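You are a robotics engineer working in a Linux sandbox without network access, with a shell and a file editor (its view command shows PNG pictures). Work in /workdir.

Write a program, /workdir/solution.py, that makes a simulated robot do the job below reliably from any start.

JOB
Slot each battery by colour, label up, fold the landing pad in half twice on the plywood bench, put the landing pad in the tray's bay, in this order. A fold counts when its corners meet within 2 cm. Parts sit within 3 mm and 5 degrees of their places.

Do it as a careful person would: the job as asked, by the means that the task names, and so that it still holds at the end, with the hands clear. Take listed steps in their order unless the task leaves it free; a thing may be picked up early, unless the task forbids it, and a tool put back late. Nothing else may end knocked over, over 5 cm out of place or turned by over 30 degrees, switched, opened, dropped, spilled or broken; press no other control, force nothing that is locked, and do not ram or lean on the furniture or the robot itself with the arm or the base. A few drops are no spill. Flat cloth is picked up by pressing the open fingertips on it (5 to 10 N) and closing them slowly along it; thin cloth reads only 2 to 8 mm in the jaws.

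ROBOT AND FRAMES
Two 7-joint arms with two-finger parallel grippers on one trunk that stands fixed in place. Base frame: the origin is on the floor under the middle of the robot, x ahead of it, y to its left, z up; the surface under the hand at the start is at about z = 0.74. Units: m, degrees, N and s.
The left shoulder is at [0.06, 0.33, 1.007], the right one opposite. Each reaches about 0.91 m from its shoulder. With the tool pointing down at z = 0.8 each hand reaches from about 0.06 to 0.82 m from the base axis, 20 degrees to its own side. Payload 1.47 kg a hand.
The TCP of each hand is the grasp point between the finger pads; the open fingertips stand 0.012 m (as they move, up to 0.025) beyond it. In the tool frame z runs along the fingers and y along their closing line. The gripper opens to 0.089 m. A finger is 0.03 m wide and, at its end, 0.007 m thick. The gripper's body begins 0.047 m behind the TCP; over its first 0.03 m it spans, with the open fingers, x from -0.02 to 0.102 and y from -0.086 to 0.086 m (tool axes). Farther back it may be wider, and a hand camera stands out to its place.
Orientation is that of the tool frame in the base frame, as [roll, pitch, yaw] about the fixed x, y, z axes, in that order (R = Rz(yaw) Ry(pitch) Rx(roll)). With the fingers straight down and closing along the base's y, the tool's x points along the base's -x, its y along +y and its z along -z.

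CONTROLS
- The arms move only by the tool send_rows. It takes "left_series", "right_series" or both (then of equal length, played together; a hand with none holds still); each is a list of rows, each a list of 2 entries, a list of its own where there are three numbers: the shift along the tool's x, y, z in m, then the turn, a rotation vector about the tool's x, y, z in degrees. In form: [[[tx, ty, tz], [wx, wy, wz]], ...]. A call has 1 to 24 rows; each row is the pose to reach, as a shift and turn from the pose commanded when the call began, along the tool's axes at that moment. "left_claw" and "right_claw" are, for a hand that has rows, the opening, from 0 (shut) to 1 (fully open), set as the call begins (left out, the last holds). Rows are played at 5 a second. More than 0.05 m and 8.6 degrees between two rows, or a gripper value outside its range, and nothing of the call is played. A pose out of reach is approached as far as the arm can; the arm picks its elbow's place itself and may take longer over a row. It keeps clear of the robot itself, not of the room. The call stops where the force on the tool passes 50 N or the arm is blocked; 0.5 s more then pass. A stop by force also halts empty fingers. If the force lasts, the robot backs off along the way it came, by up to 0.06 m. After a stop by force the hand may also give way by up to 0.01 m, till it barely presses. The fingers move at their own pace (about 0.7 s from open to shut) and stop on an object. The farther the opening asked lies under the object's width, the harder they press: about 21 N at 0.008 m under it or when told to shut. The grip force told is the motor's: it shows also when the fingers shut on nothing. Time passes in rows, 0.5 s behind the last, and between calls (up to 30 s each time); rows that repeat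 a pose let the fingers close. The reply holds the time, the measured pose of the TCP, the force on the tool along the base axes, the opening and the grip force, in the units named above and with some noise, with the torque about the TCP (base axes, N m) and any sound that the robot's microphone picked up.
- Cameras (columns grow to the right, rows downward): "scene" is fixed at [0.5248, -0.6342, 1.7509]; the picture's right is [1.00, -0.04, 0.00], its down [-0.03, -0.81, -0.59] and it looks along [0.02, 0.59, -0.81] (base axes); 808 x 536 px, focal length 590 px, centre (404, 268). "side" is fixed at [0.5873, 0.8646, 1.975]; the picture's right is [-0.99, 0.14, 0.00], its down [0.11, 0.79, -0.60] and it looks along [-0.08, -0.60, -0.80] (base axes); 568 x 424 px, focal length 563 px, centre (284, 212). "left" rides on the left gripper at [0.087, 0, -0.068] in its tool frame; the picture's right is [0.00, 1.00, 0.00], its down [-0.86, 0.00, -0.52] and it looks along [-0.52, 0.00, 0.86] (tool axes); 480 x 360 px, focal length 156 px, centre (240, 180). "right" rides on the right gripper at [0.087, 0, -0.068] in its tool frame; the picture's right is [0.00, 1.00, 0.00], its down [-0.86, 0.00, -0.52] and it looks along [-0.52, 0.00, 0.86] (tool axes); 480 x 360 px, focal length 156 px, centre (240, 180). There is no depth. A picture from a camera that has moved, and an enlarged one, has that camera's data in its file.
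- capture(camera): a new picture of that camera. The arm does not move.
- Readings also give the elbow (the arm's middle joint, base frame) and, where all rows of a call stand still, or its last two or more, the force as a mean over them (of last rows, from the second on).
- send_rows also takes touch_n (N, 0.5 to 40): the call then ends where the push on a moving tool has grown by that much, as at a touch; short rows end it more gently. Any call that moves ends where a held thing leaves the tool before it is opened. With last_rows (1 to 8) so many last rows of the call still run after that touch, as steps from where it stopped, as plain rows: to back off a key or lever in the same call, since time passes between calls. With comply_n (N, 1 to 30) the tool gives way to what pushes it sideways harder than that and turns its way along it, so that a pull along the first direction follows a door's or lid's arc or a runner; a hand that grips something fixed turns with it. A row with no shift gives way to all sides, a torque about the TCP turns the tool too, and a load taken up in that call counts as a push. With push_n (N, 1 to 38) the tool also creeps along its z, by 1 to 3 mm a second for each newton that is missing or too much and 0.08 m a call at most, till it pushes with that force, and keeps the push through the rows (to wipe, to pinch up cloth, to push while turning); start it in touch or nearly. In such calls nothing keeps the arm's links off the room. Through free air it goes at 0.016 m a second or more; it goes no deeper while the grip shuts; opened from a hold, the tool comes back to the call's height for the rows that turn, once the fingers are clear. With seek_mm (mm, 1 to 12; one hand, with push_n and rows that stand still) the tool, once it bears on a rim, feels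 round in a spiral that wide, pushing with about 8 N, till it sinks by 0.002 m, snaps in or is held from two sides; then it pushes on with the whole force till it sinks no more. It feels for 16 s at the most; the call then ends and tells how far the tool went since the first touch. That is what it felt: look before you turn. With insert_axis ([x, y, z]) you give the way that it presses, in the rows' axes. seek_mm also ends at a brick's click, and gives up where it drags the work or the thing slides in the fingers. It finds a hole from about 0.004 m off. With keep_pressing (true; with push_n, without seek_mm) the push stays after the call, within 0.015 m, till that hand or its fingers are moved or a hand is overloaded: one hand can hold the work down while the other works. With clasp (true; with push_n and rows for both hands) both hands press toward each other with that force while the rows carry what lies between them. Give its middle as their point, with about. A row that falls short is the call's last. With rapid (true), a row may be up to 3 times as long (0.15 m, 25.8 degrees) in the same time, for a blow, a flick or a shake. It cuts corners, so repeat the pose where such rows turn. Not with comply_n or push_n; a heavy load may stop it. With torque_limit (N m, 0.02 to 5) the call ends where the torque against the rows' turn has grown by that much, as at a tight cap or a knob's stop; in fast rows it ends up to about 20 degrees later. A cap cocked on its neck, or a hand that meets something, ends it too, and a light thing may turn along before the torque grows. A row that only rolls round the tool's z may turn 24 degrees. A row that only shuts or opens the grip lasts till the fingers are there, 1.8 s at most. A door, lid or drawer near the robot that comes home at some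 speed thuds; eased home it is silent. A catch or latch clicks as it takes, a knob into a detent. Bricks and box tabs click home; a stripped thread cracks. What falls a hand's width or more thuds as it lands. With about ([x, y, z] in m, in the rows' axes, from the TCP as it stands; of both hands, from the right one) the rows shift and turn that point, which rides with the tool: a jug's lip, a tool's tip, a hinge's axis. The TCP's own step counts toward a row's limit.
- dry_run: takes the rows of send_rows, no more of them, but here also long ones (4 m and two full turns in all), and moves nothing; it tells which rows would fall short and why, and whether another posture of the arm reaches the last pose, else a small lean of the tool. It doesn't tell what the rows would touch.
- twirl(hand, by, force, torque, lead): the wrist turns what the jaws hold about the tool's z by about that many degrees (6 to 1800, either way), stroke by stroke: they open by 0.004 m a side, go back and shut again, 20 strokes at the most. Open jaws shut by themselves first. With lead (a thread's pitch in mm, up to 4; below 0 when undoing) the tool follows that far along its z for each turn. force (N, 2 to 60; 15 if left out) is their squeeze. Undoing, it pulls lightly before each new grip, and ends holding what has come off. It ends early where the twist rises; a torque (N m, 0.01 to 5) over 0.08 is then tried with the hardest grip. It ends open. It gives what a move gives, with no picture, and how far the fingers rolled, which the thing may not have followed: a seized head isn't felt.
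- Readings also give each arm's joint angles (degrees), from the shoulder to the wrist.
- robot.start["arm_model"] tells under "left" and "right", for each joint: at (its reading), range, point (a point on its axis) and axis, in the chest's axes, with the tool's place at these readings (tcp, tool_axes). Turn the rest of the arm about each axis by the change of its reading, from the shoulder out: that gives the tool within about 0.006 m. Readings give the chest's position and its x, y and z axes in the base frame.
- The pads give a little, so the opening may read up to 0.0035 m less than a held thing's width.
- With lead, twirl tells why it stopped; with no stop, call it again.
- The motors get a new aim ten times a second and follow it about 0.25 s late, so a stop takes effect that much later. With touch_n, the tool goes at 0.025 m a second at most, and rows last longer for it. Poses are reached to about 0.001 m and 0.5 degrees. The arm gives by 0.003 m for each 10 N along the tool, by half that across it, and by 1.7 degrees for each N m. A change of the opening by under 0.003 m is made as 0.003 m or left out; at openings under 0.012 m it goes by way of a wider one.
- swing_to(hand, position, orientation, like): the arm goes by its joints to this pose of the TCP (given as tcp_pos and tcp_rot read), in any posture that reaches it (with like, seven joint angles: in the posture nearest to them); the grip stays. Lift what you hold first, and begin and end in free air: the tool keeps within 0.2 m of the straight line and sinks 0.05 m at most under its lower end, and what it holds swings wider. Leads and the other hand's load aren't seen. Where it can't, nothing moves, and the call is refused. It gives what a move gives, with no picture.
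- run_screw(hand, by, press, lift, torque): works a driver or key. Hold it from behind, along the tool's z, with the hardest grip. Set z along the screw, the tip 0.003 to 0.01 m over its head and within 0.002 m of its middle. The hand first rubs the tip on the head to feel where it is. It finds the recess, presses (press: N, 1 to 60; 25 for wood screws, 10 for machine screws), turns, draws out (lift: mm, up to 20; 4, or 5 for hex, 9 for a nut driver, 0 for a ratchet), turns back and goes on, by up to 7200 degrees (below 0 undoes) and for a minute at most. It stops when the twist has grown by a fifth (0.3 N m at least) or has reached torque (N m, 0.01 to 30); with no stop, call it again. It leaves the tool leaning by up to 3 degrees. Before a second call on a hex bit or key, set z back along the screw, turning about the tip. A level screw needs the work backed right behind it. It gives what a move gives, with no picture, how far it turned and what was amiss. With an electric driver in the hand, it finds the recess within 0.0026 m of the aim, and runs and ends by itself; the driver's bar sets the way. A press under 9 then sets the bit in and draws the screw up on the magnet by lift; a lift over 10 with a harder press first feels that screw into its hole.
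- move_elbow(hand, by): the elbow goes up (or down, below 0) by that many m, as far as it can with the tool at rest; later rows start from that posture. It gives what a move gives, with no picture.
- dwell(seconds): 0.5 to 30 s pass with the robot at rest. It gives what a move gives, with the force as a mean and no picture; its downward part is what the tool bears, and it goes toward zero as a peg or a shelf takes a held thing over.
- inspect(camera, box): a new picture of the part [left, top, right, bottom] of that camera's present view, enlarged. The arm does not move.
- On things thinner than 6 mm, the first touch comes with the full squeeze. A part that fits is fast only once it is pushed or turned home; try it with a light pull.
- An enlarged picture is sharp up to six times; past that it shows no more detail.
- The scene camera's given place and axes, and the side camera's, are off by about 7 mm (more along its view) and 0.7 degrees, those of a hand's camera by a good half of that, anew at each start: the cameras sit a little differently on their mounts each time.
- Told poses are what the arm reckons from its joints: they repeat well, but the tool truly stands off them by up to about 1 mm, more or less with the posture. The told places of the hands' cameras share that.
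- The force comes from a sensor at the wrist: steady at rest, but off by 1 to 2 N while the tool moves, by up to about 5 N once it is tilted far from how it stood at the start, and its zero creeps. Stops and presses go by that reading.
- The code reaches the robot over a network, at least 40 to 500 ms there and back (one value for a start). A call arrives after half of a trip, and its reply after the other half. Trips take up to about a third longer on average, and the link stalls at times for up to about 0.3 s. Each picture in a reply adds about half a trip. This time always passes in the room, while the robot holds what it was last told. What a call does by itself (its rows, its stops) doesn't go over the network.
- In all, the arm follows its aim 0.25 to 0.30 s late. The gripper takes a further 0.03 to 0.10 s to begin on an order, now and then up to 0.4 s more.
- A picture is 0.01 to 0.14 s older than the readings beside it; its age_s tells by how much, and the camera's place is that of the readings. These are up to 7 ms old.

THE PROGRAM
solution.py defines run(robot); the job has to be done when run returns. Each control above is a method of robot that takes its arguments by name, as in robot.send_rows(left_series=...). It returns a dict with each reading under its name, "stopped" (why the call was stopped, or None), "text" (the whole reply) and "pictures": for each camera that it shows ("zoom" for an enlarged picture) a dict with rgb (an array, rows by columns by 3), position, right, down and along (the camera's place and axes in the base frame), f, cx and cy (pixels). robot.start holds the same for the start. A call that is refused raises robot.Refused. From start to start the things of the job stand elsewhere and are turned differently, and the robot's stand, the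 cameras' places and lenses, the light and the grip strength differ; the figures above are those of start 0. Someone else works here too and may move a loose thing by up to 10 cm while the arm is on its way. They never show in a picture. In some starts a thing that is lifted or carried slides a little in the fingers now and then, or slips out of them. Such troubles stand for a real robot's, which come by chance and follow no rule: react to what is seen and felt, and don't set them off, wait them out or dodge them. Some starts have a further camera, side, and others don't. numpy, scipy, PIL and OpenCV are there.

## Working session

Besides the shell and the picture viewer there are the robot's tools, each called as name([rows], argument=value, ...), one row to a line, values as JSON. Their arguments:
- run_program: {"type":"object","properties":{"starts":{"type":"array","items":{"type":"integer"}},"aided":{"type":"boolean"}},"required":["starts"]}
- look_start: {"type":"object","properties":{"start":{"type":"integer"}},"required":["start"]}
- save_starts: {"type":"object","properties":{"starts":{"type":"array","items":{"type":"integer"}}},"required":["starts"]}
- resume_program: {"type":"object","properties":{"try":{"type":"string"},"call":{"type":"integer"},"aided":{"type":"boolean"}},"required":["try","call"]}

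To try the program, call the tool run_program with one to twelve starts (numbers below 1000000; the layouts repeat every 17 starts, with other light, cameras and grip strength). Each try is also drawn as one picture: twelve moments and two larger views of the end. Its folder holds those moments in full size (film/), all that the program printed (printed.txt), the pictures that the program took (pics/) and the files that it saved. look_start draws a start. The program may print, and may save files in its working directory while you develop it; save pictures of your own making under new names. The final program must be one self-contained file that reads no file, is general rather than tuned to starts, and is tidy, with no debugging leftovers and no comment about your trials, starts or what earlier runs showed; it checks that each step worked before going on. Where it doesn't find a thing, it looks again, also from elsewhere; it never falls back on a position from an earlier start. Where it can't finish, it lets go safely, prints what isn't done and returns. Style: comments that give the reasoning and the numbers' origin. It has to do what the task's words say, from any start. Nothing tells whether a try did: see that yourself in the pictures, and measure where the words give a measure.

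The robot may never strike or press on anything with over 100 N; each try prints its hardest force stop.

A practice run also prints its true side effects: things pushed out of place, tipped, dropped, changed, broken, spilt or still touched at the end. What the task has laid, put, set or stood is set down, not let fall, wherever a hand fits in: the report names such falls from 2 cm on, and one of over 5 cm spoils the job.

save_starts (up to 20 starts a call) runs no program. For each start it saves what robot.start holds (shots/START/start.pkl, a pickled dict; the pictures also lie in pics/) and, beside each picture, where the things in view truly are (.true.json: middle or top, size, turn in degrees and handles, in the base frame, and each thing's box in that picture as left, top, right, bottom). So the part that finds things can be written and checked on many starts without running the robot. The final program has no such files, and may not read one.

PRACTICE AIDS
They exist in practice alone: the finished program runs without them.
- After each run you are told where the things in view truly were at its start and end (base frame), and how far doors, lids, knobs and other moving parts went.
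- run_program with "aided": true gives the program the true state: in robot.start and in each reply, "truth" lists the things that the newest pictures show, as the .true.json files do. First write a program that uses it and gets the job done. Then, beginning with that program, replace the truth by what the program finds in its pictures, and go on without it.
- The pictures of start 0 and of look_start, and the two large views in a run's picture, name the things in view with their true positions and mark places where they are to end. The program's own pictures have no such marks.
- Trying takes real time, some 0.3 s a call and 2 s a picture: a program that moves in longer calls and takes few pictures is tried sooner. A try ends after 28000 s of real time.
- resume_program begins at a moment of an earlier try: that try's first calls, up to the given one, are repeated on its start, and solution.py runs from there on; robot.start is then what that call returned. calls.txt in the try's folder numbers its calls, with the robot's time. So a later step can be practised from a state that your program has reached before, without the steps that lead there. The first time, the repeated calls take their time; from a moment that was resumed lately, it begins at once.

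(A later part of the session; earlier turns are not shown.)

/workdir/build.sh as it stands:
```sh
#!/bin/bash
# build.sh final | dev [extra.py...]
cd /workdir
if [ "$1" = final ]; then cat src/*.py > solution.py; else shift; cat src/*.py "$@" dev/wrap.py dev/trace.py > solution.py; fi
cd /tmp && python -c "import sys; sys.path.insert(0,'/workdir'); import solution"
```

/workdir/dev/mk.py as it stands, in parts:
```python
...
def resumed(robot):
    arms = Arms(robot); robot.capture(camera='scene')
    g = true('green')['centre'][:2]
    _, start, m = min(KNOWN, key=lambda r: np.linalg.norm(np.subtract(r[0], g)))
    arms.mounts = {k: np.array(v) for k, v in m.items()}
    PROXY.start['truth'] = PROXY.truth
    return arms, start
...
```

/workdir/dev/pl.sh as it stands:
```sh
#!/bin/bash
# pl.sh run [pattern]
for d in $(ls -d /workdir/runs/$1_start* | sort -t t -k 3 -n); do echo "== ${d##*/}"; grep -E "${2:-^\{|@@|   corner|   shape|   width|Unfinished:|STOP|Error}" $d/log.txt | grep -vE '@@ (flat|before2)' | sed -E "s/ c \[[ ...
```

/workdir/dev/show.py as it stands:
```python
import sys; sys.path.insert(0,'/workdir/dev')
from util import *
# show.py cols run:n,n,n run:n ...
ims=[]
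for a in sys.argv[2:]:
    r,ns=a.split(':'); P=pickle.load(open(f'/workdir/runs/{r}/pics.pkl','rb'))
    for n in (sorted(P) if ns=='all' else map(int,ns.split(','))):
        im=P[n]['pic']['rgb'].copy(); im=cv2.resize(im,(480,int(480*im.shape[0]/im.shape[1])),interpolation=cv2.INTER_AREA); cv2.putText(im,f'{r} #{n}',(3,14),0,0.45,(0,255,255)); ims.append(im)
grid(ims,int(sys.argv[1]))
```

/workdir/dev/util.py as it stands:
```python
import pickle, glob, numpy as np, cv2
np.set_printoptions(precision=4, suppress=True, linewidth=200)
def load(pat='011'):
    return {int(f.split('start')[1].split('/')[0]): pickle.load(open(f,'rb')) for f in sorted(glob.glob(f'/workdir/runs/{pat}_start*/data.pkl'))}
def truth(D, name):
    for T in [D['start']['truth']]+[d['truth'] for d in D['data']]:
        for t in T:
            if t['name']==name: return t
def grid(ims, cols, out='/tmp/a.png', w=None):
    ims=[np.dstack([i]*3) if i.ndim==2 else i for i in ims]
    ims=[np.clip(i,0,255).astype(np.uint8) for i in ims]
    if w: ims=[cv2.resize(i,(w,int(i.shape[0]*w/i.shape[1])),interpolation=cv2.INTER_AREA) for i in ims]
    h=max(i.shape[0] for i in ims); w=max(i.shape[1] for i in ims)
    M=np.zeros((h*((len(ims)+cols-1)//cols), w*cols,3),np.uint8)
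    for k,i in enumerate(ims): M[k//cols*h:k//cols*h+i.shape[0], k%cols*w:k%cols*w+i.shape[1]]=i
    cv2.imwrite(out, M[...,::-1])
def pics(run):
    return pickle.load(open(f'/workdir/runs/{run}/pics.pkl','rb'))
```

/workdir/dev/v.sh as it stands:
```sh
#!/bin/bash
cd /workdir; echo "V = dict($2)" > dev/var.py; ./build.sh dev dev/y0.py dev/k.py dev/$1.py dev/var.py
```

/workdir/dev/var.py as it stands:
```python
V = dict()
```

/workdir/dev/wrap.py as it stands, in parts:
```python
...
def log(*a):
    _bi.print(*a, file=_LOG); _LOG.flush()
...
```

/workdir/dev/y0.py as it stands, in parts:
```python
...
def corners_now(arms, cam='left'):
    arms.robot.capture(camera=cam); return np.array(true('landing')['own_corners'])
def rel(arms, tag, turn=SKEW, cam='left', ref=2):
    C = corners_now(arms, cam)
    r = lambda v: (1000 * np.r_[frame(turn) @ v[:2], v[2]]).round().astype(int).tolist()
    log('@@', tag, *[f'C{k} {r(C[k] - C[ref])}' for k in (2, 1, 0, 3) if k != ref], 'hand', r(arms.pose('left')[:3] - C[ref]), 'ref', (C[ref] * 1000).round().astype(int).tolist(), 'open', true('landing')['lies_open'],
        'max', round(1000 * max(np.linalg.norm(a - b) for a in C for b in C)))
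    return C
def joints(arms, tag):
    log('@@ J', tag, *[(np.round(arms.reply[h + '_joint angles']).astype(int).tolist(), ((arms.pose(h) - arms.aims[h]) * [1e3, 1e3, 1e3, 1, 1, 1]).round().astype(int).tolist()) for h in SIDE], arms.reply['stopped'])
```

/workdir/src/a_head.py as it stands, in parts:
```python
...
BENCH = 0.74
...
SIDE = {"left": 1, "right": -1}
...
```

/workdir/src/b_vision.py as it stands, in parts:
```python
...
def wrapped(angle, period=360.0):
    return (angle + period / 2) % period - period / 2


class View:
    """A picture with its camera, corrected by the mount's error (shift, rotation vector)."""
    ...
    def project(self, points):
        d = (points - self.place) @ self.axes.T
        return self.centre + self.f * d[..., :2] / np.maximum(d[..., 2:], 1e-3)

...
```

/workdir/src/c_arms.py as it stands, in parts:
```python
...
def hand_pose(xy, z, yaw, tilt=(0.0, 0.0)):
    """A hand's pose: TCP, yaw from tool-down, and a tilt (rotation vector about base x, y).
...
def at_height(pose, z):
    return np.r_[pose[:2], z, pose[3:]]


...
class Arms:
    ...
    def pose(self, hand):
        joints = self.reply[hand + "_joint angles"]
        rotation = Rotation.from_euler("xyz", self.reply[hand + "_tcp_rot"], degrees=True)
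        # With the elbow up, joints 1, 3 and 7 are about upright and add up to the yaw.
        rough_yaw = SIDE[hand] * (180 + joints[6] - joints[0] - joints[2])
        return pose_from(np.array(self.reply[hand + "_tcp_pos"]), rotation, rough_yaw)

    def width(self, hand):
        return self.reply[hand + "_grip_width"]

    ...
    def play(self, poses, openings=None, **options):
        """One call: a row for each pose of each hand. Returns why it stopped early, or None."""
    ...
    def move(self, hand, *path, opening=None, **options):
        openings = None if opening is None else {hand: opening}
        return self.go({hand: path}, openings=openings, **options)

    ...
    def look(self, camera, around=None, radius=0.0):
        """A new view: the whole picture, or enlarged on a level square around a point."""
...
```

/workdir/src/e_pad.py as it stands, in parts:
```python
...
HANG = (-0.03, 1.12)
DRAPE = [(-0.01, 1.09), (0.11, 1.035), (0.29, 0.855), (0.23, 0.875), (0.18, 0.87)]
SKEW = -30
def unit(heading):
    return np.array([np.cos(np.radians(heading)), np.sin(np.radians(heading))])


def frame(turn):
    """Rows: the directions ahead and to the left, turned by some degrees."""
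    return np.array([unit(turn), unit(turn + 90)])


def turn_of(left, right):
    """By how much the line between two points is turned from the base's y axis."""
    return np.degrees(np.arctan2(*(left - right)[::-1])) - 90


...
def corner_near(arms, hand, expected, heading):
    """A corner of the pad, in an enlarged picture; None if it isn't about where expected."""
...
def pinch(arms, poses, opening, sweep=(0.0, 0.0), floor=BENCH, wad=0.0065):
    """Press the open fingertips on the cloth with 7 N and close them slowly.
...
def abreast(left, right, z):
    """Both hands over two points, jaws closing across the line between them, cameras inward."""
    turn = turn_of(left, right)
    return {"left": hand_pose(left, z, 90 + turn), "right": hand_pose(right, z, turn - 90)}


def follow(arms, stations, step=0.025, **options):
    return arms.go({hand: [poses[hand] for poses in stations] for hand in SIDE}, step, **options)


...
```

run_program(starts=[18,21,22,23,26,27,31,33], aided=true)

```text
start 18: the program ran to its end; ended at 67 s after 47 calls; force stops 0; side effects: none; picture: runs/030_start18/film.png
truly, at the start (base frame, m): green flight pack middle [0.621, -0.187, 0.756], turned -103.0 degrees; pink flight pack middle [0.532, -0.118, 0.756], turned -58.0 degrees; white flight pack middle [0.527, -0.215, 0.756], turned -88.0 degrees; blue flight pack middle [0.633, -0.062, 0.756], turned -109.0 degrees; landing pad middle [0.607, 0.151, 0.741], its own corners [[0.469, 0.335, 0.741], [0.428, 0.01, 0.741], [0.757, -0.026, 0.741], [0.668, 0.167, 0.741]], 88% lying open; plywood bench top [0.625, -0.325, 0.74], turned -90.0 degrees; tray's bay top [0.714, -0.45, 0.744], turned -90.0 degrees; grey field tray middle [0.67, -0.45,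 0.758], turned -90.0 degrees
truly, at the end (base frame, m): green flight pack middle [0.621, -0.187, 0.756], turned -103.0 degrees; pink flight pack middle [0.532, -0.118, 0.756], turned -58.0 degrees; white flight pack middle [0.527, -0.215, 0.756], turned -88.0 degrees; blue flight pack middle [0.633, -0.062, 0.756], turned -109.0 degrees; landing pad middle [0.407, 0.049, 0.742], its own corners [[0.429, 0.235, 0.742], [0.259, -0.051, 0.746], [0.252, -0.051, 0.741], [0.428, 0.234, 0.741]], 51% lying open; plywood bench top [0.625, -0.325, 0.74], turned -90.0 degrees; tray's bay top [0.714, -0.45, 0.744], turned -90.0 degrees; white lead middle [0.6, 0.535, 0.742]

start 21: the program ran to its end; ended at 69 s after 47 calls; force stops 0; side effects: none; picture: runs/030_start21/film.png
truly, at the start (base frame, m): green flight pack middle [0.646, -0.225, 0.756], turned -112.0 degrees; pink flight pack middle [0.568, -0.121, 0.756], turned -112.0 degrees; white flight pack middle [0.572, -0.218, 0.756], turned -120.0 degrees; blue flight pack middle [0.651, -0.054, 0.756], turned -75.0 degrees; landing pad middle [0.671, 0.148, 0.741], its own corners [[0.517, 0.318, 0.741], [0.507, -0.009, 0.741], [0.837, -0.014, 0.741], [0.73, 0.169, 0.741]], 88% lying open; plywood bench top [0.625, -0.325, 0.74], turned -90.0 degrees; tray's bay top [0.714, -0.45, 0.744], turned -90.0 degrees; grey field tray middle [0.67, -0.45, 0.758], turned -90.0 degrees
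truly, at the end (base frame, m): green flight pack middle [0.646, -0.225, 0.756], turned -112.0 degrees; pink flight pack middle [0.568, -0.121, 0.756], turned -112.0 degrees; white flight pack middle [0.572, -0.218, 0.756], turned -120.0 degrees; blue flight pack middle [0.651, -0.054, 0.756], turned -75.0 degrees; landing pad middle [0.411, 0.049, 0.742], its own corners [[0.434, 0.235, 0.741], [0.26, -0.048, 0.742], [0.257, -0.054, 0.741], [0.432, 0.235, 0.741]], 51% lying open; plywood bench top [0.625, -0.325, 0.74], turned -90.0 degrees; tray's bay top [0.714, -0.45, 0.744], turned -90.0 degrees; white lead middle [0.6, 0.535, 0.742]; white plug middle [0.698, 0.495, 0.746], turned -90.0 degrees

start 22: the program ran to its end; ended at 122 s after 65 calls; force stops 0; side effects: none; picture: runs/030_start22/film.png
truly, at the start (base frame, m): green flight pack middle [0.632, -0.166, 0.756], turned -82.0 degrees; pink flight pack middle [0.542, -0.04, 0.756], turned -106.0 degrees; white flight pack middle [0.557, -0.144, 0.756], turned -87.0 degrees; blue flight pack middle [0.64, -0.029, 0.756], turned -72.0 degrees; landing pad middle [0.617, 0.171, 0.741], its own corners [[0.452, 0.332, 0.741], [0.462, 0.005, 0.741], [0.792, 0.02, 0.741], [0.674, 0.196, 0.741]], 89% lying open; plywood bench top [0.625, -0.275, 0.74], turned -90.0 degrees; tray's bay top [0.714, -0.4, 0.744], turned -90.0 degrees; grey field tray middle [0.67, -0.4, 0.758], turned -90.0 degrees
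truly, at the end (base frame, m): green flight pack middle [0.632, -0.166, 0.756], turned -82.0 degrees; pink flight pack middle [0.542, -0.04, 0.756], turned -106.0 degrees; white flight pack middle [0.557, -0.144, 0.756], turned -87.0 degrees; blue flight pack middle [0.64, -0.029, 0.756], turned -72.0 degrees; landing pad middle [0.408, 0.029, 0.742], its own corners [[0.435, 0.204, 0.747], [0.247, -0.067, 0.741], [0.243, -0.035, 0.741], [0.482, 0.204, 0.741]], 52% lying open; plywood bench top [0.625, -0.275, 0.74], turned -90.0 degrees; tray's bay top [0.714, -0.4, 0.744], turned -90.0 degrees; white lead middle [0.6, 0.585, 0.742]

start 23: the program ran to its end; ended at 75 s after 47 calls; force stops 0; side effects: none; picture: runs/030_start23/film.png
truly, at the start (base frame, m): green flight pack middle [0.635, -0.203, 0.756], turned -100.0 degrees; pink flight pack middle [0.571, -0.061, 0.756], turned -113.0 degrees; white flight pack middle [0.563, -0.204, 0.756], turned -72.0 degrees; blue flight pack middle [0.666, -0.069, 0.756], turned -88.0 degrees; landing pad middle [0.719, 0.181, 0.741], its own corners [[0.604, 0.38, 0.741], [0.525, 0.063, 0.741], [0.847, -0.012, 0.741], [0.782, 0.19, 0.741]], 89% lying open; plywood bench top [0.625, -0.325, 0.74], turned -90.0 degrees; tray's bay top [0.714, -0.45, 0.744], turned -90.0 degrees; grey field tray middle [0.67, -0.45, 0.758], turned -90.0 degrees
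truly, at the end (base frame, m): green flight pack middle [0.635, -0.203, 0.756], turned -100.0 degrees; pink flight pack middle [0.571, -0.061, 0.756], turned -113.0 degrees; white flight pack middle [0.563, -0.204, 0.756], turned -72.0 degrees; blue flight pack middle [0.666, -0.069, 0.756], turned -88.0 degrees; landing pad middle [0.409, 0.051, 0.742], its own corners [[0.434, 0.237, 0.742], [0.257, -0.049, 0.742], [0.255, -0.052, 0.741], [0.432, 0.235, 0.741]], 51% lying open; plywood bench top [0.625, -0.325, 0.74], turned -90.0 degrees; tray's bay top [0.714, -0.45, 0.744], turned -90.0 degrees; white lead middle [0.6, 0.535, 0.742]

start 26: the program ran to its end; ended at 75 s after 47 calls; force stops 0; side effects: none; picture: runs/030_start26/film.png
truly, at the start (base frame, m): green flight pack middle [0.628, -0.166, 0.756], turned -98.0 degrees; pink flight pack middle [0.574, -0.06, 0.756], turned -69.0 degrees; white flight pack middle [0.532, -0.152, 0.756], turned -82.0 degrees; blue flight pack middle [0.639, -0.023, 0.756], turned -81.0 degrees; landing pad middle [0.697, 0.206, 0.741], its own corners [[0.58, 0.405, 0.741], [0.503, 0.086, 0.741], [0.825, 0.014, 0.741], [0.759, 0.216, 0.741]], 88% lying open; plywood bench top [0.625, -0.275, 0.74], turned -90.0 degrees; tray's bay top [0.714, -0.4, 0.744], turned -90.0 degrees; grey field tray middle [0.67, -0.4, 0.758], turned -90.0 degrees
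truly, at the end (base frame, m): green flight pack middle [0.628, -0.166, 0.756], turned -98.0 degrees; pink flight pack middle [0.574, -0.06, 0.756], turned -69.0 degrees; white flight pack middle [0.532, -0.152, 0.756], turned -82.0 degrees; blue flight pack middle [0.639, -0.023, 0.756], turned -81.0 degrees; landing pad middle [0.412, 0.051, 0.742], its own corners [[0.436, 0.227, 0.757], [0.26, -0.047, 0.744], [0.259, -0.048, 0.741], [0.437, 0.236, 0.741]], 50% lying open; plywood bench top [0.625, -0.275, 0.74], turned -90.0 degrees; tray's bay top [0.714, -0.4, 0.744], turned -90.0 degrees; white lead middle [0.6, 0.585, 0.742]

start 27: the program ran to its end; ended at 71 s after 47 calls; force stops 0; side effects: none; picture: runs/030_start27/film.png
truly, at the start (base frame, m): green flight pack middle [0.656, -0.137, 0.756], turned -112.0 degrees; pink flight pack middle [0.53, -0.078, 0.756], turned -102.0 degrees; white flight pack middle [0.553, -0.178, 0.756], turned -111.0 degrees; blue flight pack middle [0.66, -0.048, 0.756], turned -76.0 degrees; landing pad middle [0.682, 0.2, 0.741], its own corners [[0.487, 0.322, 0.741], [0.566, 0.004, 0.741], [0.885, 0.089, 0.741], [0.733, 0.237, 0.741]], 89% lying open; plywood bench top [0.625, -0.275, 0.74], turned -90.0 degrees; tray's bay top [0.714, -0.4, 0.744], turned -90.0 degrees; grey field tray middle [0.67, -0.4, 0.758], turned -90.0 degrees
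truly, at the end (base frame, m): green flight pack middle [0.656, -0.137, 0.756], turned -112.0 degrees; pink flight pack middle [0.53, -0.078, 0.756], turned -102.0 degrees; white flight pack middle [0.553, -0.178, 0.756], turned -111.0 degrees; blue flight pack middle [0.66, -0.048, 0.756], turned -76.0 degrees; landing pad middle [0.405, 0.048, 0.742], its own corners [[0.43, 0.233, 0.742], [0.253, -0.05, 0.742], [0.25, -0.05, 0.741], [0.427, 0.234, 0.741]], 51% lying open; plywood bench top [0.625, -0.275, 0.74], turned -90.0 degrees; tray's bay top [0.714, -0.4, 0.744], turned -90.0 degrees; white lead middle [0.6, 0.585, 0.742]

start 31: the program ran to its end; ended at 73 s after 47 calls; force stops 0; side effects: none; picture: runs/030_start31/film.png
truly, at the start (base frame, m): green flight pack middle [0.667, -0.139, 0.756], turned -65.0 degrees; pink flight pack middle [0.577, -0.002, 0.756], turned -84.0 degrees; white flight pack middle [0.567, -0.124, 0.756], turned -118.0 degrees; blue flight pack middle [0.652, -0.018, 0.756], turned -95.0 degrees; landing pad middle [0.6, 0.225, 0.741], its own corners [[0.468, 0.414, 0.741], [0.416, 0.091, 0.741], [0.743, 0.043, 0.741], [0.661, 0.239, 0.741]], 88% lying open; plywood bench top [0.625, -0.275, 0.74], turned -90.0 degrees; tray's bay top [0.714, -0.4, 0.744], turned -90.0 degrees; grey field tray middle [0.67, -0.4, 0.758], turned -90.0 degrees
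truly, at the end (base frame, m): green flight pack middle [0.667, -0.139, 0.756], turned -65.0 degrees; pink flight pack middle [0.577, -0.002, 0.756], turned -84.0 degrees; white flight pack middle [0.567, -0.124, 0.756], turned -118.0 degrees; blue flight pack middle [0.652, -0.018, 0.756], turned -95.0 degrees; landing pad middle [0.402, 0.044, 0.742], its own corners [[0.428, 0.232, 0.741], [0.259, -0.055, 0.742], [0.247, -0.056, 0.741], [0.428, 0.229, 0.741]], 51% lying open; plywood bench top [0.625, -0.275, 0.74], turned -90.0 degrees; tray's bay top [0.714, -0.4, 0.744], turned -90.0 degrees; white lead middle [0.6, 0.585, 0.742]

start 33: the program ran to its end; ended at 66 s after 47 calls; force stops 0; side effects: none; picture: runs/030_start33/film.png
truly, at the start (base frame, m): green flight pack middle [0.624, -0.235, 0.756], turned -59.0 degrees; pink flight pack middle [0.532, -0.066, 0.756], turned -104.0 degrees; white flight pack middle [0.52, -0.178, 0.756], turned -109.0 degrees; blue flight pack middle [0.669, -0.097, 0.756], turned -101.0 degrees; landing pad middle [0.601, 0.171, 0.741], its own corners [[0.435, 0.331, 0.741], [0.447, 0.003, 0.741], [0.777, 0.021, 0.741], [0.658, 0.197, 0.741]], 88% lying open; plywood bench top [0.625, -0.325, 0.74], turned -90.0 degrees; tray's bay top [0.714, -0.45, 0.744], turned -90.0 degrees; grey field tray middle [0.67, -0.45, 0.758], turned -90.0 degrees
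truly, at the end (base frame, m): green flight pack middle [0.624, -0.235, 0.756], turned -59.0 degrees; pink flight pack middle [0.532, -0.066, 0.756], turned -104.0 degrees; white flight pack middle [0.52, -0.178, 0.756], turned -109.0 degrees; blue flight pack middle [0.669, -0.097, 0.756], turned -101.0 degrees; landing pad middle [0.412, 0.051, 0.742], its own corners [[0.434, 0.228, 0.752], [0.26, -0.051, 0.741], [0.26, -0.053, 0.741], [0.431, 0.236, 0.741]], 50% lying open; plywood bench top [0.625, -0.325, 0.74], turned -90.0 degrees; tray's bay top [0.714, -0.45, 0.744], turned -90.0 degrees; white lead middle [0.6, 0.535, 0.742]; white plug middle [0.698, 0.495, 0.746], turned -90.0 degrees
```

```bash
cd /workdir && W=200 dev/pl.sh 030 "@@ fold1|corners \[|width|Error|STOP"; grep "@@ J" runs/030_start{18,22}/log.txt | cut -d: -f2- | cut -c1-220
```

```text
== 030_start18
   width 0.0032 0.0052
   corners [array([0.4258,0.2312]),array([ 0.2668,-0.0568])] 329 -28.9 err [-1. -4.] [4. 0.] z 0.741 0.741
@@ fold1 C1 [6,4,5] C0 [10,336,1] C3 [10,335,0] hand [34,319,109] ref [252,-51,741] open 0.51 max 336
== 030_start21
   width 0.0047 0.0035
   corners [array([0.4318,0.2312]),array([ 0.2683,-0.0553])] 330 -29.7 err [-0. -4.] [ 3. -0.] z 0.741 0.741
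@@ fold1 C1 [0,7,1] C0 [9,339,0] C3 [7,338,0] hand [34,321,108] ref [257,-54,741] open 0.51 max 339
== 030_start22
   width 0.0024 0.0019
   corners [array([0.4003,0.1637]),array([ 0.2788,-0.0388])] 236 -31.0 err [-90. -43.] [2. 1.] z 0.741 0.741
   corners [array([0.4063,0.1607]),array([ 0.2833,-0.0403])] 236 -31.5 err [-88. -48.] [2. 1.] z 0.741 0.741
   corners [array([0.4033,0.1592]),array([ 0.2818,-0.0403])] 234 -31.3 err [-91. -49.] [1. 2.] z 0.741 0.741
   corners [array([0.4048,0.1592]),array([ 0.2833,-0.0418])] 235 -31.2 err [-90. -49.] [1. 0.] z 0.741 0.741
@@ fold1 C1 [19,-26,0] C0 [47,303,6] C3 [87,326,0] hand [69,282,109] ref [243,-35,741] open 0.52 max 359
== 030_start23
   width 0.0051 0.0027
   corners [array([0.4318,0.2327]),array([ 0.2668,-0.0508])] 328 -30.2 err [ 1. -3.] [4. 2.] z 0.741 0.741
@@ fold1 C1 [0,4,1] C0 [11,340,1] C3 [10,337,0] hand [35,321,108] ref [255,-52,741] open 0.51 max 340
== 030_start26
   width 0.0044 0.0032
   corners [array([0.4378,0.2342]),array([ 0.2698,-0.0493])] 330 -30.7 err [ 1. -1.] [4. 2.] z 0.741 0.741
@@ fold1 C1 [0,1,3] C0 [16,327,16] C3 [12,335,0] hand [38,320,108] ref [259,-48,741] open 0.5 max 335
== 030_start27
   width 0.0024 0.0024
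   corners [array([0.4273,0.2327]),array([ 0.2653,-0.0568])] 332 -29.2 err [ 0. -2.] [ 3. -1.] z 0.741 0.741
@@ fold1 C1 [3,2,1] C0 [14,335,1] C3 [11,334,0] hand [37,320,108] ref [250,-50,741] open 0.51 max 335
== 030_start31
   width 0.0044 0.0028
   corners [array([0.4273,0.2282]),array([ 0.2668,-0.0613])] 331 -29.0 err [ 1. -4.] [4. 1.] z 0.741 0.741
@@ fold1 C1 [10,7,1] C0 [13,340,0] C3 [14,337,0] hand [39,323,108] ref [247,-56,741] open 0.51 max 340
== 030_start33
   width 0.0032 0.0032
   corners [array([0.4318,0.2327]),array([ 0.2713,-0.0568])] 331 -29.0 err [ 1. -3.] [4. 0.] z 0.741 0.741
@@ fold1 C1 [-1,2,0] C0 [10,330,11] C3 [4,336,0] hand [30,319,108] ref [260,-53,741] open 0.5 max 336
@@ J right end ([7, 2, 52, 134, -3, 44, -148], [0, 0, 0, 0, 0, 0]) ([9, -3, 24, 140, 2, 43, 62], [0, 0, -1, 0, 0, 0]) None
@@ J (-0.145, 0.81) ([7, 13, 52, 136, -17, 37, -138], [-1, 0, -1, 0, 0, 0]) ([9, 4, 24, 142, -3, 34, 65], [0, 0, -1, 0, 0, 0]) None
@@ J (0, 0.87) ([11, -10, 29, 144, 6, 45, -175], [1, 0, -1, 0, 0, 0]) ([15, 21, 27, 109, -12, 53, 78], [0, -1, -1, 0, 0, 0]) None
@@ J (0.145, 0.81) ([110, -13, -93, 145, -23, 36, -175], [-1, 0, 0, 0, 0, 0]) ([31, 53, 22, 66, -20, 64, 84], [-1, 1, 0, 0, 0, 0]) None
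@@ J (0, 0.87) ([105, -19, -65, 142, -24, 49, -152], [0, 0, 1, 0, 0, 0]) ([15, 21, 27, 110, -12, 52, 78], [0, -1, 0, 0, 0, 0]) None
@@ J (-0.145, 0.81) ([120, 16, -60, 136, 23, 39, -168], [0, 0, 0, 0, 0, 0]) ([7, 4, 26, 142, -3, 34, 65], [0, 0, 1, 0, 0, 0]) None
@@ J (-0.19, 1.12) ([132, -9, -62, 96, -8, 88, -139], [0, 0, 0, 0, 0, 0]) ([6, -22, 18, 112, 7, 89, 53], [1, 1, 0, 0, 0, 0]) None
@@ J (-0.05, 1.035) ([117, -35, -55, 121, -28, 81, -138], [0, 1, 0, 0, 0, 0]) ([10, 3, 29, 103, -1, 75, 69], [1, 0, -1, 0, 0, 0]) None
@@ J (0.13, 0.855) ([104, -44, -80, 141, -51, 61, -152], [-1, 1, 0, 0, 0, 0]) ([28, 47, 26, 70, -20, 67, 84], [1, 0, 2, 0, 0, 0]) None
@@ J right end ([-5, 10, 64, 130, -12, 46, -143], [0, 1, 1, 0, 0, 0]) ([14, 0, 16, 137, 0, 44, 61], [0, 0, 0, 0, 0, 0]) None
@@ J (-0.145, 0.81) ([2, 19, 55, 132, -25, 40, -135], [0, 0, 0, 0, 0, 0]) ([15, 6, 16, 139, -3, 35, 63], [0, 0, 0, 0, 0, 0]) None
@@ J (0, 0.87) ([-1, -6, 40, 139, 5, 45, -176], [0, 0, 0, 0, 0, 0]) ([22, 22, 17, 106, -8, 54, 73], [0, -1, 0, 0, 0, 0]) None
@@ J (0.145, 0.81) ([122, -17, -105, 140, -27, 38, -172], [-1, 0, 0, 0, 0, 0]) ([34, 55, 14, 62, -13, 65, 78], [0, 1, 1, 0, 0, 0]) None
@@ J (0, 0.87) ([118, -20, -78, 138, -27, 50, -151], [0, 0, 0, 0, 0, 0]) ([21, 22, 20, 106, -9, 53, 74], [0, 0, 0, 0, 0, 0]) None
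@@ J (-0.145, 0.81) ([171, -28, -113, 130, -38, 45, -126], [0, 0, -1, 0, 0, 0]) ([12, 6, 18, 139, -4, 35, 63], [1, 0, 1, 0, 0, 0]) None
@@ J (-0.19, 1.12) ([158, -16, -83, 92, -16, 90, -136], [0, 0, 0, 0, 0, 0]) ([10, -18, 13, 110, 4, 88, 53], [2, -1, 0, 0, 0, 0]) None
@@ J (-0.05, 1.035) ([126, -36, -62, 117, -31, 83, -137], [-1, -1, 0, 0, 0, 0]) ([15, 6, 22, 100, -2, 76, 68], [-1, 2, 0, 0, 0, 0]) None
@@ J (0.13, 0.855) ([111, -48, -84, 136, -55, 65, -150], [1, 0, 0, 0, 0, 0]) ([31, 48, 19, 66, -15, 67, 80], [-1, -1, -2, 0, 0, 0]) None
```

```bash
cd /workdir && grep -E "capture" runs/030_start22/log.txt | cut -c1-100 | head -20; ls runs/030_start22/film; python dev/show.py 4 030_start22:5,23,24,28,33,38,45
```

```text
#1 capture {'camera': 'scene'} [resumed<quick<DEV]
#5 capture {'camera': 'left'} [look<near_corners<take_near_corners<fold_toward_robot<DEV]
#7 capture {'camera': 'left'} [look<corner_near<take_near_corners<fold_toward_robot<DEV]
#9 capture {'camera': 'right'} [look<corner_near<take_near_corners<fold_toward_robot<DEV]
#23 capture {'camera': 'left'} [look<fold_toward_robot<DEV]
#24 capture {'camera': 'right'} [look<fold_toward_robot<DEV]
#29 capture {'camera': 'left'} [look<fold_toward_robot<DEV]
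#30 capture {'camera': 'right'} [look<fold_toward_robot<DEV]
#35 capture {'camera': 'left'} [look<fold_toward_robot<DEV]
#36 capture {'camera': 'right'} [look<fold_toward_robot<DEV]
#41 capture {'camera': 'left'} [look<fold_toward_robot<DEV]
#42 capture {'camera': 'right'} [look<fold_toward_robot<DEV]
#47 capture {'camera': 'scene'} [padlog<DEV]
#48 capture {'camera': 'left'} [corners_now<rel<DEV]
#53 capture {'camera': 'left'} [look<DEV]
#54 capture {'camera': 'right'} [look<DEV]
#57 capture {'camera': 'left'} [look<DEV]
#58 capture {'camera': 'right'} [look<DEV]
#61 capture {'camera': 'left'} [look<DEV]
#62 capture {'camera': 'right'} [look<DEV]
00_0s.png
01_6s.png
02_20s.png
03_26s.png
04_39s.png
05_52s.png
06_65s.png
07_78s.png
08_88s.png
09_96s.png
10_109s.png
11_122s.pngTraceback (most recent call last):
  File "/workdir/dev/show.py", line 8, in <module>
    im=P[n]['pic']['rgb'].copy(); im=cv2.resize(im,(480,int(480*im.shape[0]/im.shape[1])),interpolation=cv2.INTER_AREA); cv2.putText(im,f'{r} #{n}',(3,14),0,0.45,(0,255,255)); ims.append(im)
       ~^^^
KeyError: 28
```

View /workdir/runs/030_start22/film.png

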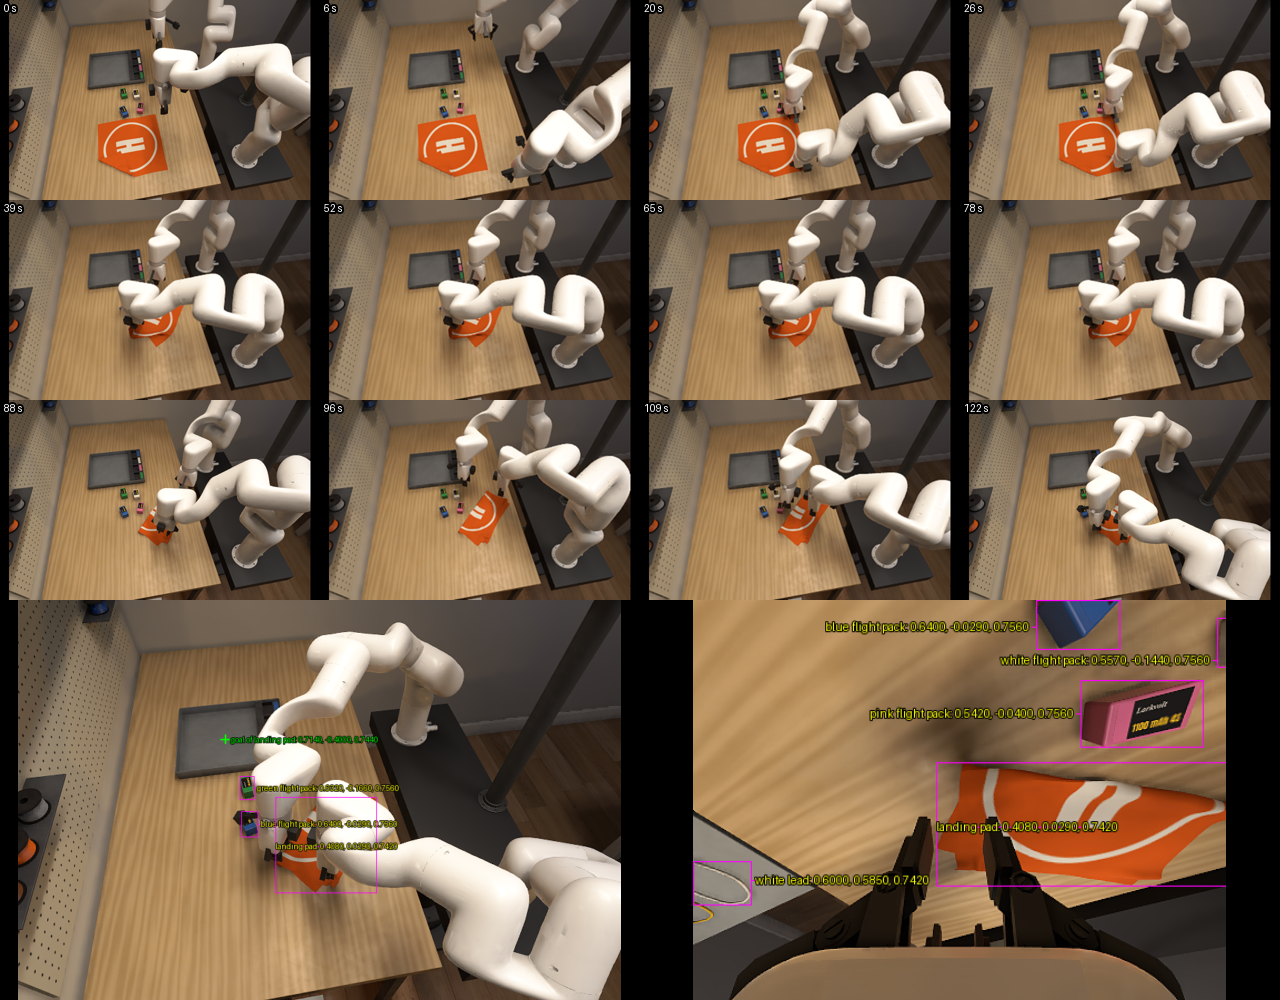

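```bash
cd /workdir && python dev/show.py 3 030_start22:5,23,29,41,57 030_start23:23; sed -n '/^#1[0-9] /p;/^#2[0-2] /p' runs/030_start22/log.txt | sed -E "s/\[[a-z_<]*DEV\]//" | cut -c1-250 | tail -7
```

```text
#16 25.0   {'push_n': 7, 'left_claw': 0.16, 'right_claw': 0.16} l: [0.468, 0.3177, 0.7654] [-179.8, 0.2, -88.5] F[0.6, 0.3, 6.8] w0.0096/0.7 r: [0.4751, 0.0219, 0.7661] [179.6, -0.1, 91.8] F[-0.4, 0.3, 7.3] w0.0128/0.1  
#17 26.5   {'push_n': 7, 'left_claw': 0.0, 'right_claw': 0.0} l: [0.4669, 0.3178, 0.7652] [-179.9, 0.2, -88.6] F[0.9, -0.2, 5.0] w0.0024/11.1 r: [0.4757, 0.0212, 0.7656] [179.7, -0.2, 91.8] F[0.8, -0.1, 6.6] w0.0019/28.5  
#18 27.8   {} l: [0.4648, 0.3179, 0.7967] [179.8, 0.2, -88.5] F[0.2, -0.2, -0.1] w0.0024/11.0 r: [0.4733, 0.0197, 0.7943] [-179.7, 0.0, 91.7] F[0.3, 0.1, -0.2] w0.0019/27.7  
#19 31.1   {} l: [0.3881, 0.2448, 1.117] [179.8, 0.0, -120.0] F[-0.5, 0.0, 0.0] w0.0024/10.8 r: [0.2403, -0.0143, 1.1163] [-179.9, 0.1, 60.3] F[0.5, -0.1, -0.7] w0.0019/27.8  
#20 33.0 dwell  {'seconds': 1}  
#21 38.7   {} l: [0.5835, 0.1302, 0.8697] [179.8, 0.0, -120.0] F[0.0, 0.0, 0.2] w0.0024/10.8 r: [0.4346, -0.128, 0.8684] [-180.0, 0.2, 60.0] F[-0.1, 0.3, 0.0] w0.0019/28.3  
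#22 39.9   {} l: [0.5686, 0.1384, 0.8673] [179.7, 0.0, -119.9] F[-0.1, 0.3, 0.0] w0.0024/10.9 r: [0.4209, -0.1193, 0.8671] [-180.0, 0.2, 59.9] F[-0.1, 0.4, -0.3] w0.0019/28.2  
```

View /tmp/a.png

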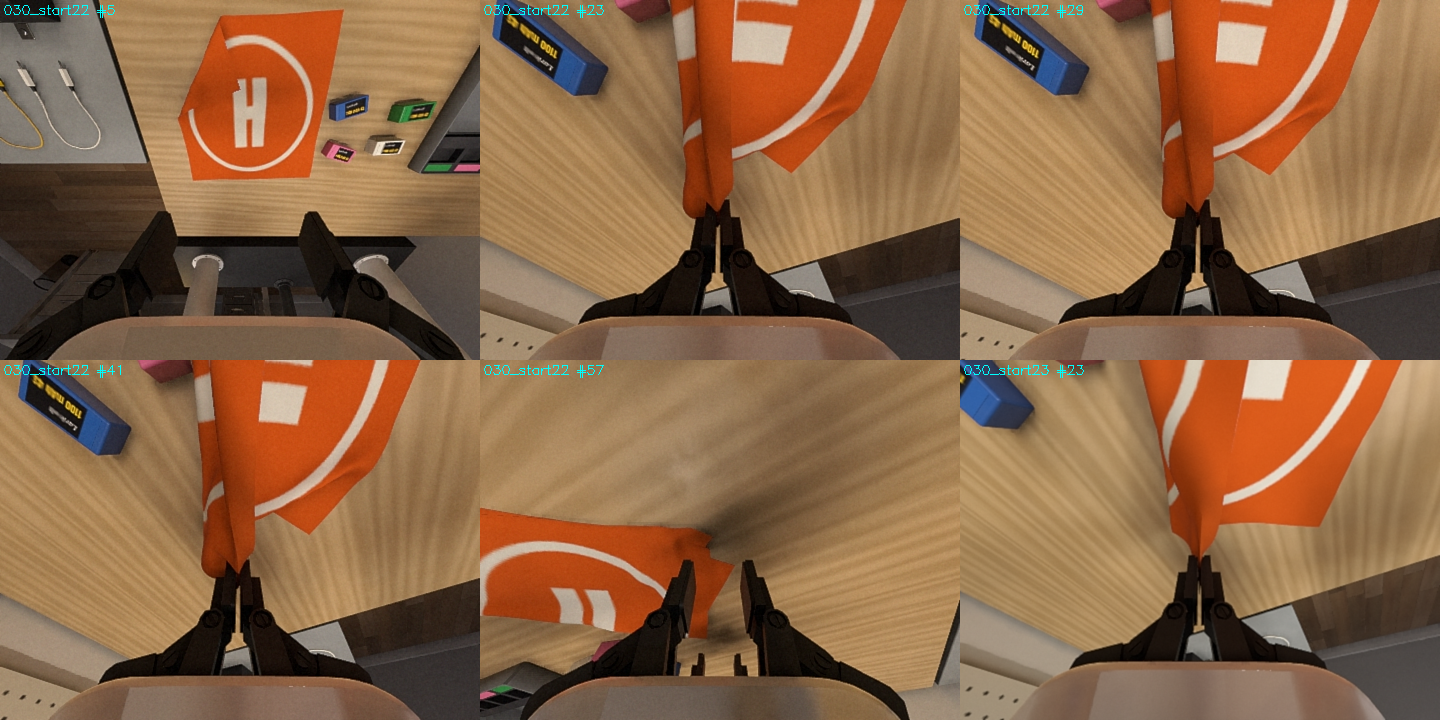

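```bash
cd /workdir && cat > dev/y7.py <<'E'
def DEV(robot):
    arms, start = resumed(robot)
    base = {h: arms.aims[h].copy() for h in SIDE}
    def shot(tag):
        C = corners_now(arms, 'scene'); m = (base['left'][:3] + base['right'][:3]) / 2
        log('@@', tag, [(1000 * np.r_[frame(SKEW) @ (c - m)[:2], c[2] - m[2]]).round().astype(int).tolist() for c in C])
        v = View(arms.robot.capture(camera='scene')['pictures']['scene'], np.zeros(6), np.ones(3))
        u = v.project(m - (0, 0, 0.18)); arms.robot.inspect(camera='scene', box=[int(u[0] - 135), int(u[1] - 90), int(u[0] + 135), int(u[1] + 90)])
    shot('hang')
    x = np.r_[unit(SKEW), 0, 0, 0, 0]; z = np.r_[0, 0, 1, 0, 0, 0]
    for h in SIDE: base[h] = base[h] + 0.05 * z
    follow(arms, [base])
    for name, seq in (('slow', [0.045 * x, 0 * x, -0.045 * x, 0 * x] * 3), ('flap', [0.06 * x, -0.06 * x] * 4 + [0 * x]), ('jerk', [0.12 * z, 0 * z] * 4)):
        arms.play({h: [base[h] + s for s in seq + [0 * x]] for h in SIDE}, rapid=True)
        arms.robot.dwell(seconds=1.5)
        shot(name); log('   width', arms.width('left'), arms.width('right'))
E
dev/v.sh y7 ""
```

```text
(no output)
```

resume_program(try="030_start22", call=20, aided=true)

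```text
start 22: the program ran to its end; ended at 60 s after 20 calls; force stops 0; side effects: landing pad is still touched; picture: runs/031_start22/film.png
truly, at the start (base frame, m): green flight pack middle [0.632, -0.166, 0.756], turned -82.0 degrees; pink flight pack middle [0.542, -0.04, 0.756], turned -106.0 degrees; white flight pack middle [0.557, -0.144, 0.756], turned -87.0 degrees; blue flight pack middle [0.64, -0.029, 0.756], turned -72.0 degrees; landing pad middle [0.617, 0.171, 0.741], its own corners [[0.452, 0.332, 0.741], [0.462, 0.005, 0.741], [0.792, 0.02, 0.741], [0.674, 0.196, 0.741]], 89% lying open; plywood bench top [0.625, -0.275, 0.74], turned -90.0 degrees; tray's bay top [0.714, -0.4, 0.744], turned -90.0 degrees; grey field tray middle [0.67, -0.4, 0.758], turned -90.0 degrees
truly, at the end (base frame, m): green flight pack middle [0.632, -0.166, 0.756], turned -82.0 degrees; pink flight pack middle [0.542, -0.04, 0.756], turned -106.0 degrees; white flight pack middle [0.557, -0.144, 0.756], turned -87.0 degrees; blue flight pack middle [0.64, -0.029, 0.756], turned -72.0 degrees; landing pad middle [0.322, 0.118, 1.003], its own corners [[0.394, 0.255, 1.144], [0.235, -0.023, 1.146], [0.228, -0.012, 0.83], [0.425, 0.259, 0.852]], 9% lying open; plywood bench top [0.625, -0.275, 0.74], turned -90.0 degrees; tray's bay top [0.714, -0.4, 0.744], turned -90.0 degrees
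```

```bash
cd /workdir && dev/pl.sh 031; python dev/show.py 4 031_start22:$(grep inspect runs/031_start22/log.txt | sed -E 's/#([0-9]+).*/\1/' | paste -sd,)
```

```text
== 031_start22
@@ hang [[-1,161,-24],[1,-161,-22],[10,-153,-337],[21,176,-316]]
@@ slow [[-1,161,-24],[0,-161,-22],[13,-154,-337],[23,175,-316]]
   width 0.0024 0.0019
@@ flap [[-1,161,-24],[0,-161,-22],[-12,-154,-338],[22,179,-317]]
   width 0.0024 0.0019
@@ jerk [[-1,161,-23],[1,-159,-21],[-11,-153,-337],[24,180,-315]]
   width 0.0024 0.0019
```

View /tmp/a.png

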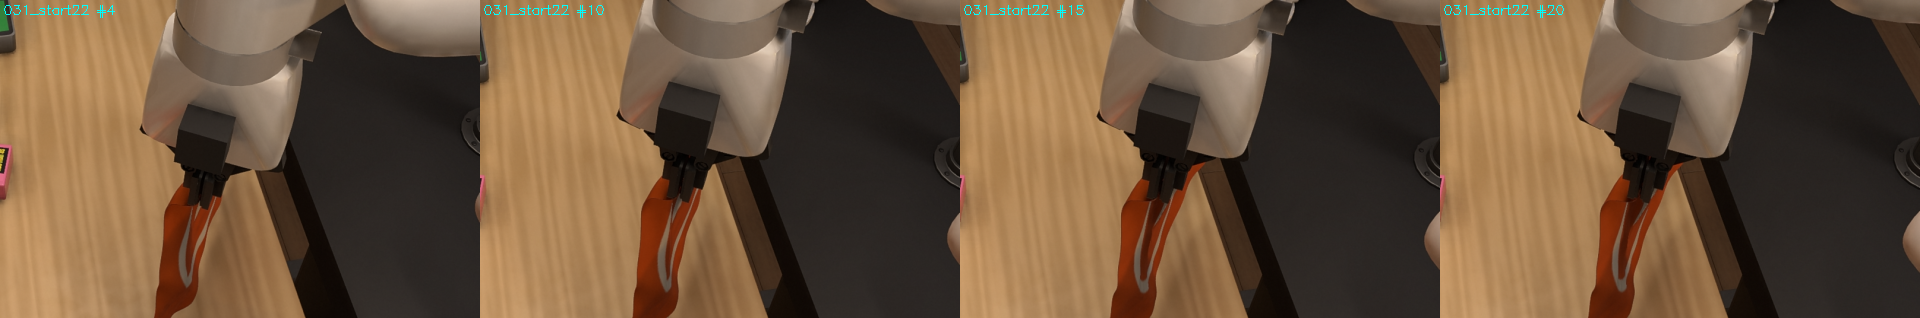

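```bash
cd /workdir && cat > dev/y7.py <<'E'
def DEV(robot):
    arms, start = resumed(robot)
    span = np.linalg.norm(arms.aims['left'][:2] - arms.aims['right'][:2]); hem = np.array([0.34, 0.10]); x, y = frame(SKEW)
    def station(a, z, extra=0): return abreast(hem + a * x + (span + extra) / 2 * y, hem + a * x - (span + extra) / 2 * y, z)
    def shot(tag, m=None):
        C = corners_now(arms, 'scene'); m = (arms.aims['left'][:3] + arms.aims['right'][:3]) / 2 if m is None else m
        log('@@', tag, [(1000 * np.r_[frame(SKEW) @ (c - m)[:2], c[2] - m[2]]).round().astype(int).tolist() for c in C], arms.reply['left_ft_force'], arms.width('left'), arms.width('right'))
    def drape(tag, path, e):
        follow(arms, [station(*path[0], e)], 0.035); arms.robot.dwell(seconds=1)
        follow(arms, [station(*p, e) for p in path[1:]]); shot(tag, np.r_[hem, BENCH])
    LONG = [(-0.07, 1.12), (-0.06, 1.075), (0.0, 1.045), (0.12, 1.03), (0.29, 0.855), (0.23, 0.875)]
    drape('long', LONG, 0)
    follow(arms, [station(*HANG)], 0.035)
    for e in (0, 0.004, 0.008):
        follow(arms, [station(*HANG, e)]); arms.robot.dwell(seconds=1); shot(f'hang{e}')
    drape('old taut', [HANG] + DRAPE[:4], 0.008)
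    drape('long taut', LONG, 0.008)
E
dev/v.sh y7 ""
```

```text
(no output)
```

resume_program(try="030_start22", call=20, aided=true)

```text
start 22: the program ran to its end; ended at 78 s after 23 calls; force stops 0; side effects: landing pad is still touched; picture: runs/032_start22/film.png
truly, at the start (base frame, m): green flight pack middle [0.632, -0.166, 0.756], turned -82.0 degrees; pink flight pack middle [0.542, -0.04, 0.756], turned -106.0 degrees; white flight pack middle [0.557, -0.144, 0.756], turned -87.0 degrees; blue flight pack middle [0.64, -0.029, 0.756], turned -72.0 degrees; landing pad middle [0.617, 0.171, 0.741], its own corners [[0.452, 0.332, 0.741], [0.462, 0.005, 0.741], [0.792, 0.02, 0.741], [0.674, 0.196, 0.741]], 89% lying open; plywood bench top [0.625, -0.275, 0.74], turned -90.0 degrees; tray's bay top [0.714, -0.4, 0.744], turned -90.0 degrees; grey field tray middle [0.67, -0.4, 0.758], turned -90.0 degrees
truly, at the end (base frame, m): green flight pack middle [0.632, -0.166, 0.756], turned -82.0 degrees; pink flight pack middle [0.542, -0.04, 0.756], turned -106.0 degrees; white flight pack middle [0.557, -0.144, 0.756], turned -87.0 degrees; blue flight pack middle [0.64, -0.029, 0.756], turned -72.0 degrees; landing pad middle [0.491, 0.016, 0.772], its own corners [[0.621, 0.127, 0.851], [0.457, -0.158, 0.854], [0.285, -0.048, 0.741], [0.476, 0.23, 0.741]], 64% lying open; plywood bench top [0.625, -0.275, 0.74], turned -90.0 degrees; tray's bay top [0.714, -0.4, 0.744], turned -90.0 degrees; grey field tray middle [0.67, -0.4, 0.758], turned -90.0 degrees
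```

```bash
cd /workdir && dev/pl.sh 032
```

```text
== 032_start22
@@ long [[231,160,111],[229,-163,114],[26,-150,1],[58,186,1]] [0.2,0.1,0.1] 0.0024 0.0019
@@ hang0 [[0,162,-24],[-1,-161,-22],[-10,-153,-337],[11,179,-316]] [0.1,-0.2,-0.3] 0.0024 0.0019
@@ hang0.004 [[1,163,-24],[-1,-162,-22],[-10,-153,-337],[15,178,-318]] [-0.6,-0.5,0.2] 0.0024 0.0019
@@ hang0.008 [[0,165,-24],[0,-164,-22],[-8,-155,-337],[12,177,-319]] [-0.6,-0.6,-0.1] 0.0024 0.0019
@@ old taut [[230,164,111],[230,-166,114],[19,-157,1],[73,169,1]] [-0.7,-1.3,0.3] 0.0024 0.0019
@@ long taut [[230,164,111],[230,-165,114],[26,-156,1],[53,181,1]] [-0.4,-0.6,0.4] 0.0024 0.0019
```

```bash
cd /workdir && cat > dev/y8.py <<'E'
# two-hand fold 2 lab
def astride(corners, back, inward, z):
    """left hand at the hem corner, right hand at the crease corner; back: toward +n"""
    turn = turn_of(*corners) - 90
    turn = SKEW + wrapped(turn - SKEW); d, n = frame(turn)
    return {'left': hand_pose(corners[0] + inward[0] * d + back * n, z, turn), 'right': hand_pose(corners[1] - inward[1] * d + back * n, z, turn - 180)}
def zoom(arms, hand='left', r=0.045):
    p = arms.pose(hand); return arms.look(hand, np.r_[p[:2], p[2] - 0.015], r)
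def grab2(arms, V):
    C = corners_now(arms); d, n = frame(turn_of(C[3, :2], C[2, :2]))
    corners = [C[3, :2], C[3, :2] + 0.163 * d]
    w, out = V['w'], V['out']
    s = astride(corners, -0.015, (0.014, 0.014), 0.83)
    arms.move('left', at_height(arms.aims['left'], 0.86)); 
    arms.move('right', hand_pose(s['right'][:2] - 0.12 * n + 0.05 * d, 0.86, s['right'][3]), opening=w); arms.move('left', s['left'], opening=w); arms.move('right', s['right'])
    seen = [corner_near(arms, h, c, SKEW + a) for h, c, a in zip(SIDE, corners, (135, 45))]
    log('   corners', [None if s is None else (1000 * frame(SKEW) @ (s - c)).round() for s, c in zip(seen, corners)])
    seen = [c if s is None else s for s, c in zip(seen, corners)]
    # hold the edge square to the strip
    poses = astride(seen, out - w / 2, V['inward'], 0.79)
    follow(arms, [poses]); joints(arms, 'pinch')
    n2 = unit(poses['left'][3] + 90)
    pinch(arms, poses, w, -n2 * w * V['sweep'])
    return seen
def DEV(robot):
    arms, start = resumed(robot)
    global press
    _press = press
    def press(arms, *a, **k):
        _press(arms, *a, **k)
        if V.get('film'): zoom(arms)
    rel(arms, 'start')
    seen = grab2(arms, V)
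    low = dict(arms.aims); d, n = frame(low['left'][3])
    def st(b, z): return {h: at_height(low[h], z) + np.r_[b * n, np.zeros(4)] for h in SIDE}
    follow(arms, [st(-0.01, 0.81)], 0.015); zoom(arms, r=0.06); rel(arms, 'lifted')
    if V.get('stop'): return
    C = corners_now(arms); way = (low['left'][:2] - (C[1, :2] + C[2, :2]) / 2) @ n - V['land']
    follow(arms, [st(-0.045, 0.855), st(-way / 2, 0.875)]); C = rel(arms, 'mid')
    way = (low['left'][:2] - (C[1, :2] + C[2, :2]) / 2) @ n - V['land']
    follow(arms, [st(-way + 0.05, 0.845), st(-way, 0.794)]); follow(arms, [st(-way, 0.782)], 0.008); zoom(arms); rel(arms, 'down')
    arms.play({h: [arms.aims[h]] * 3 for h in SIDE}, dict.fromkeys(SIDE, V['open'])); zoom(arms); rel(arms, 'open')
    follow(arms, [st(-way, 0.85)], 0.02); zoom(arms, r=0.1); rel(arms, 'up')
E
dev/v.sh y8 "w=0.04,out=0.005,inward=(0.014,0.014),sweep=0,film=1,land=0.025,open=0.05"
```

```text
(no output)
```

resume_program(try="030_start18", call=30, aided=true)

```text
start 18: the program ran to its end; ended at 82 s after 54 calls; force stops 0; side effects: none; picture: runs/033_start18/film.png
truly, at the start (base frame, m): green flight pack middle [0.621, -0.187, 0.756], turned -103.0 degrees; pink flight pack middle [0.532, -0.118, 0.756], turned -58.0 degrees; white flight pack middle [0.527, -0.215, 0.756], turned -88.0 degrees; blue flight pack middle [0.633, -0.062, 0.756], turned -109.0 degrees; landing pad middle [0.607, 0.151, 0.741], its own corners [[0.469, 0.335, 0.741], [0.428, 0.01, 0.741], [0.757, -0.026, 0.741], [0.668, 0.167, 0.741]], 88% lying open; plywood bench top [0.625, -0.325, 0.74], turned -90.0 degrees; tray's bay top [0.714, -0.45, 0.744], turned -90.0 degrees; grey field tray middle [0.67, -0.45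, 0.758], turned -90.0 degrees
truly, at the end (base frame, m): green flight pack middle [0.621, -0.187, 0.756], turned -103.0 degrees; pink flight pack middle [0.532, -0.118, 0.756], turned -58.0 degrees; white flight pack middle [0.527, -0.215, 0.756], turned -88.0 degrees; blue flight pack middle [0.633, -0.062, 0.756], turned -109.0 degrees; landing pad middle [0.375, -0.019, 0.744], its own corners [[0.251, -0.042, 0.757], [0.263, -0.042, 0.742], [0.262, -0.042, 0.741], [0.435, 0.021, 0.76]], 26% lying open; plywood bench top [0.625, -0.325, 0.74], turned -90.0 degrees; tray's bay top [0.714, -0.45, 0.744], turned -90.0 degrees; grey field tray middle [0.67, -0.45, 0.758], turned -90.0 degrees
```

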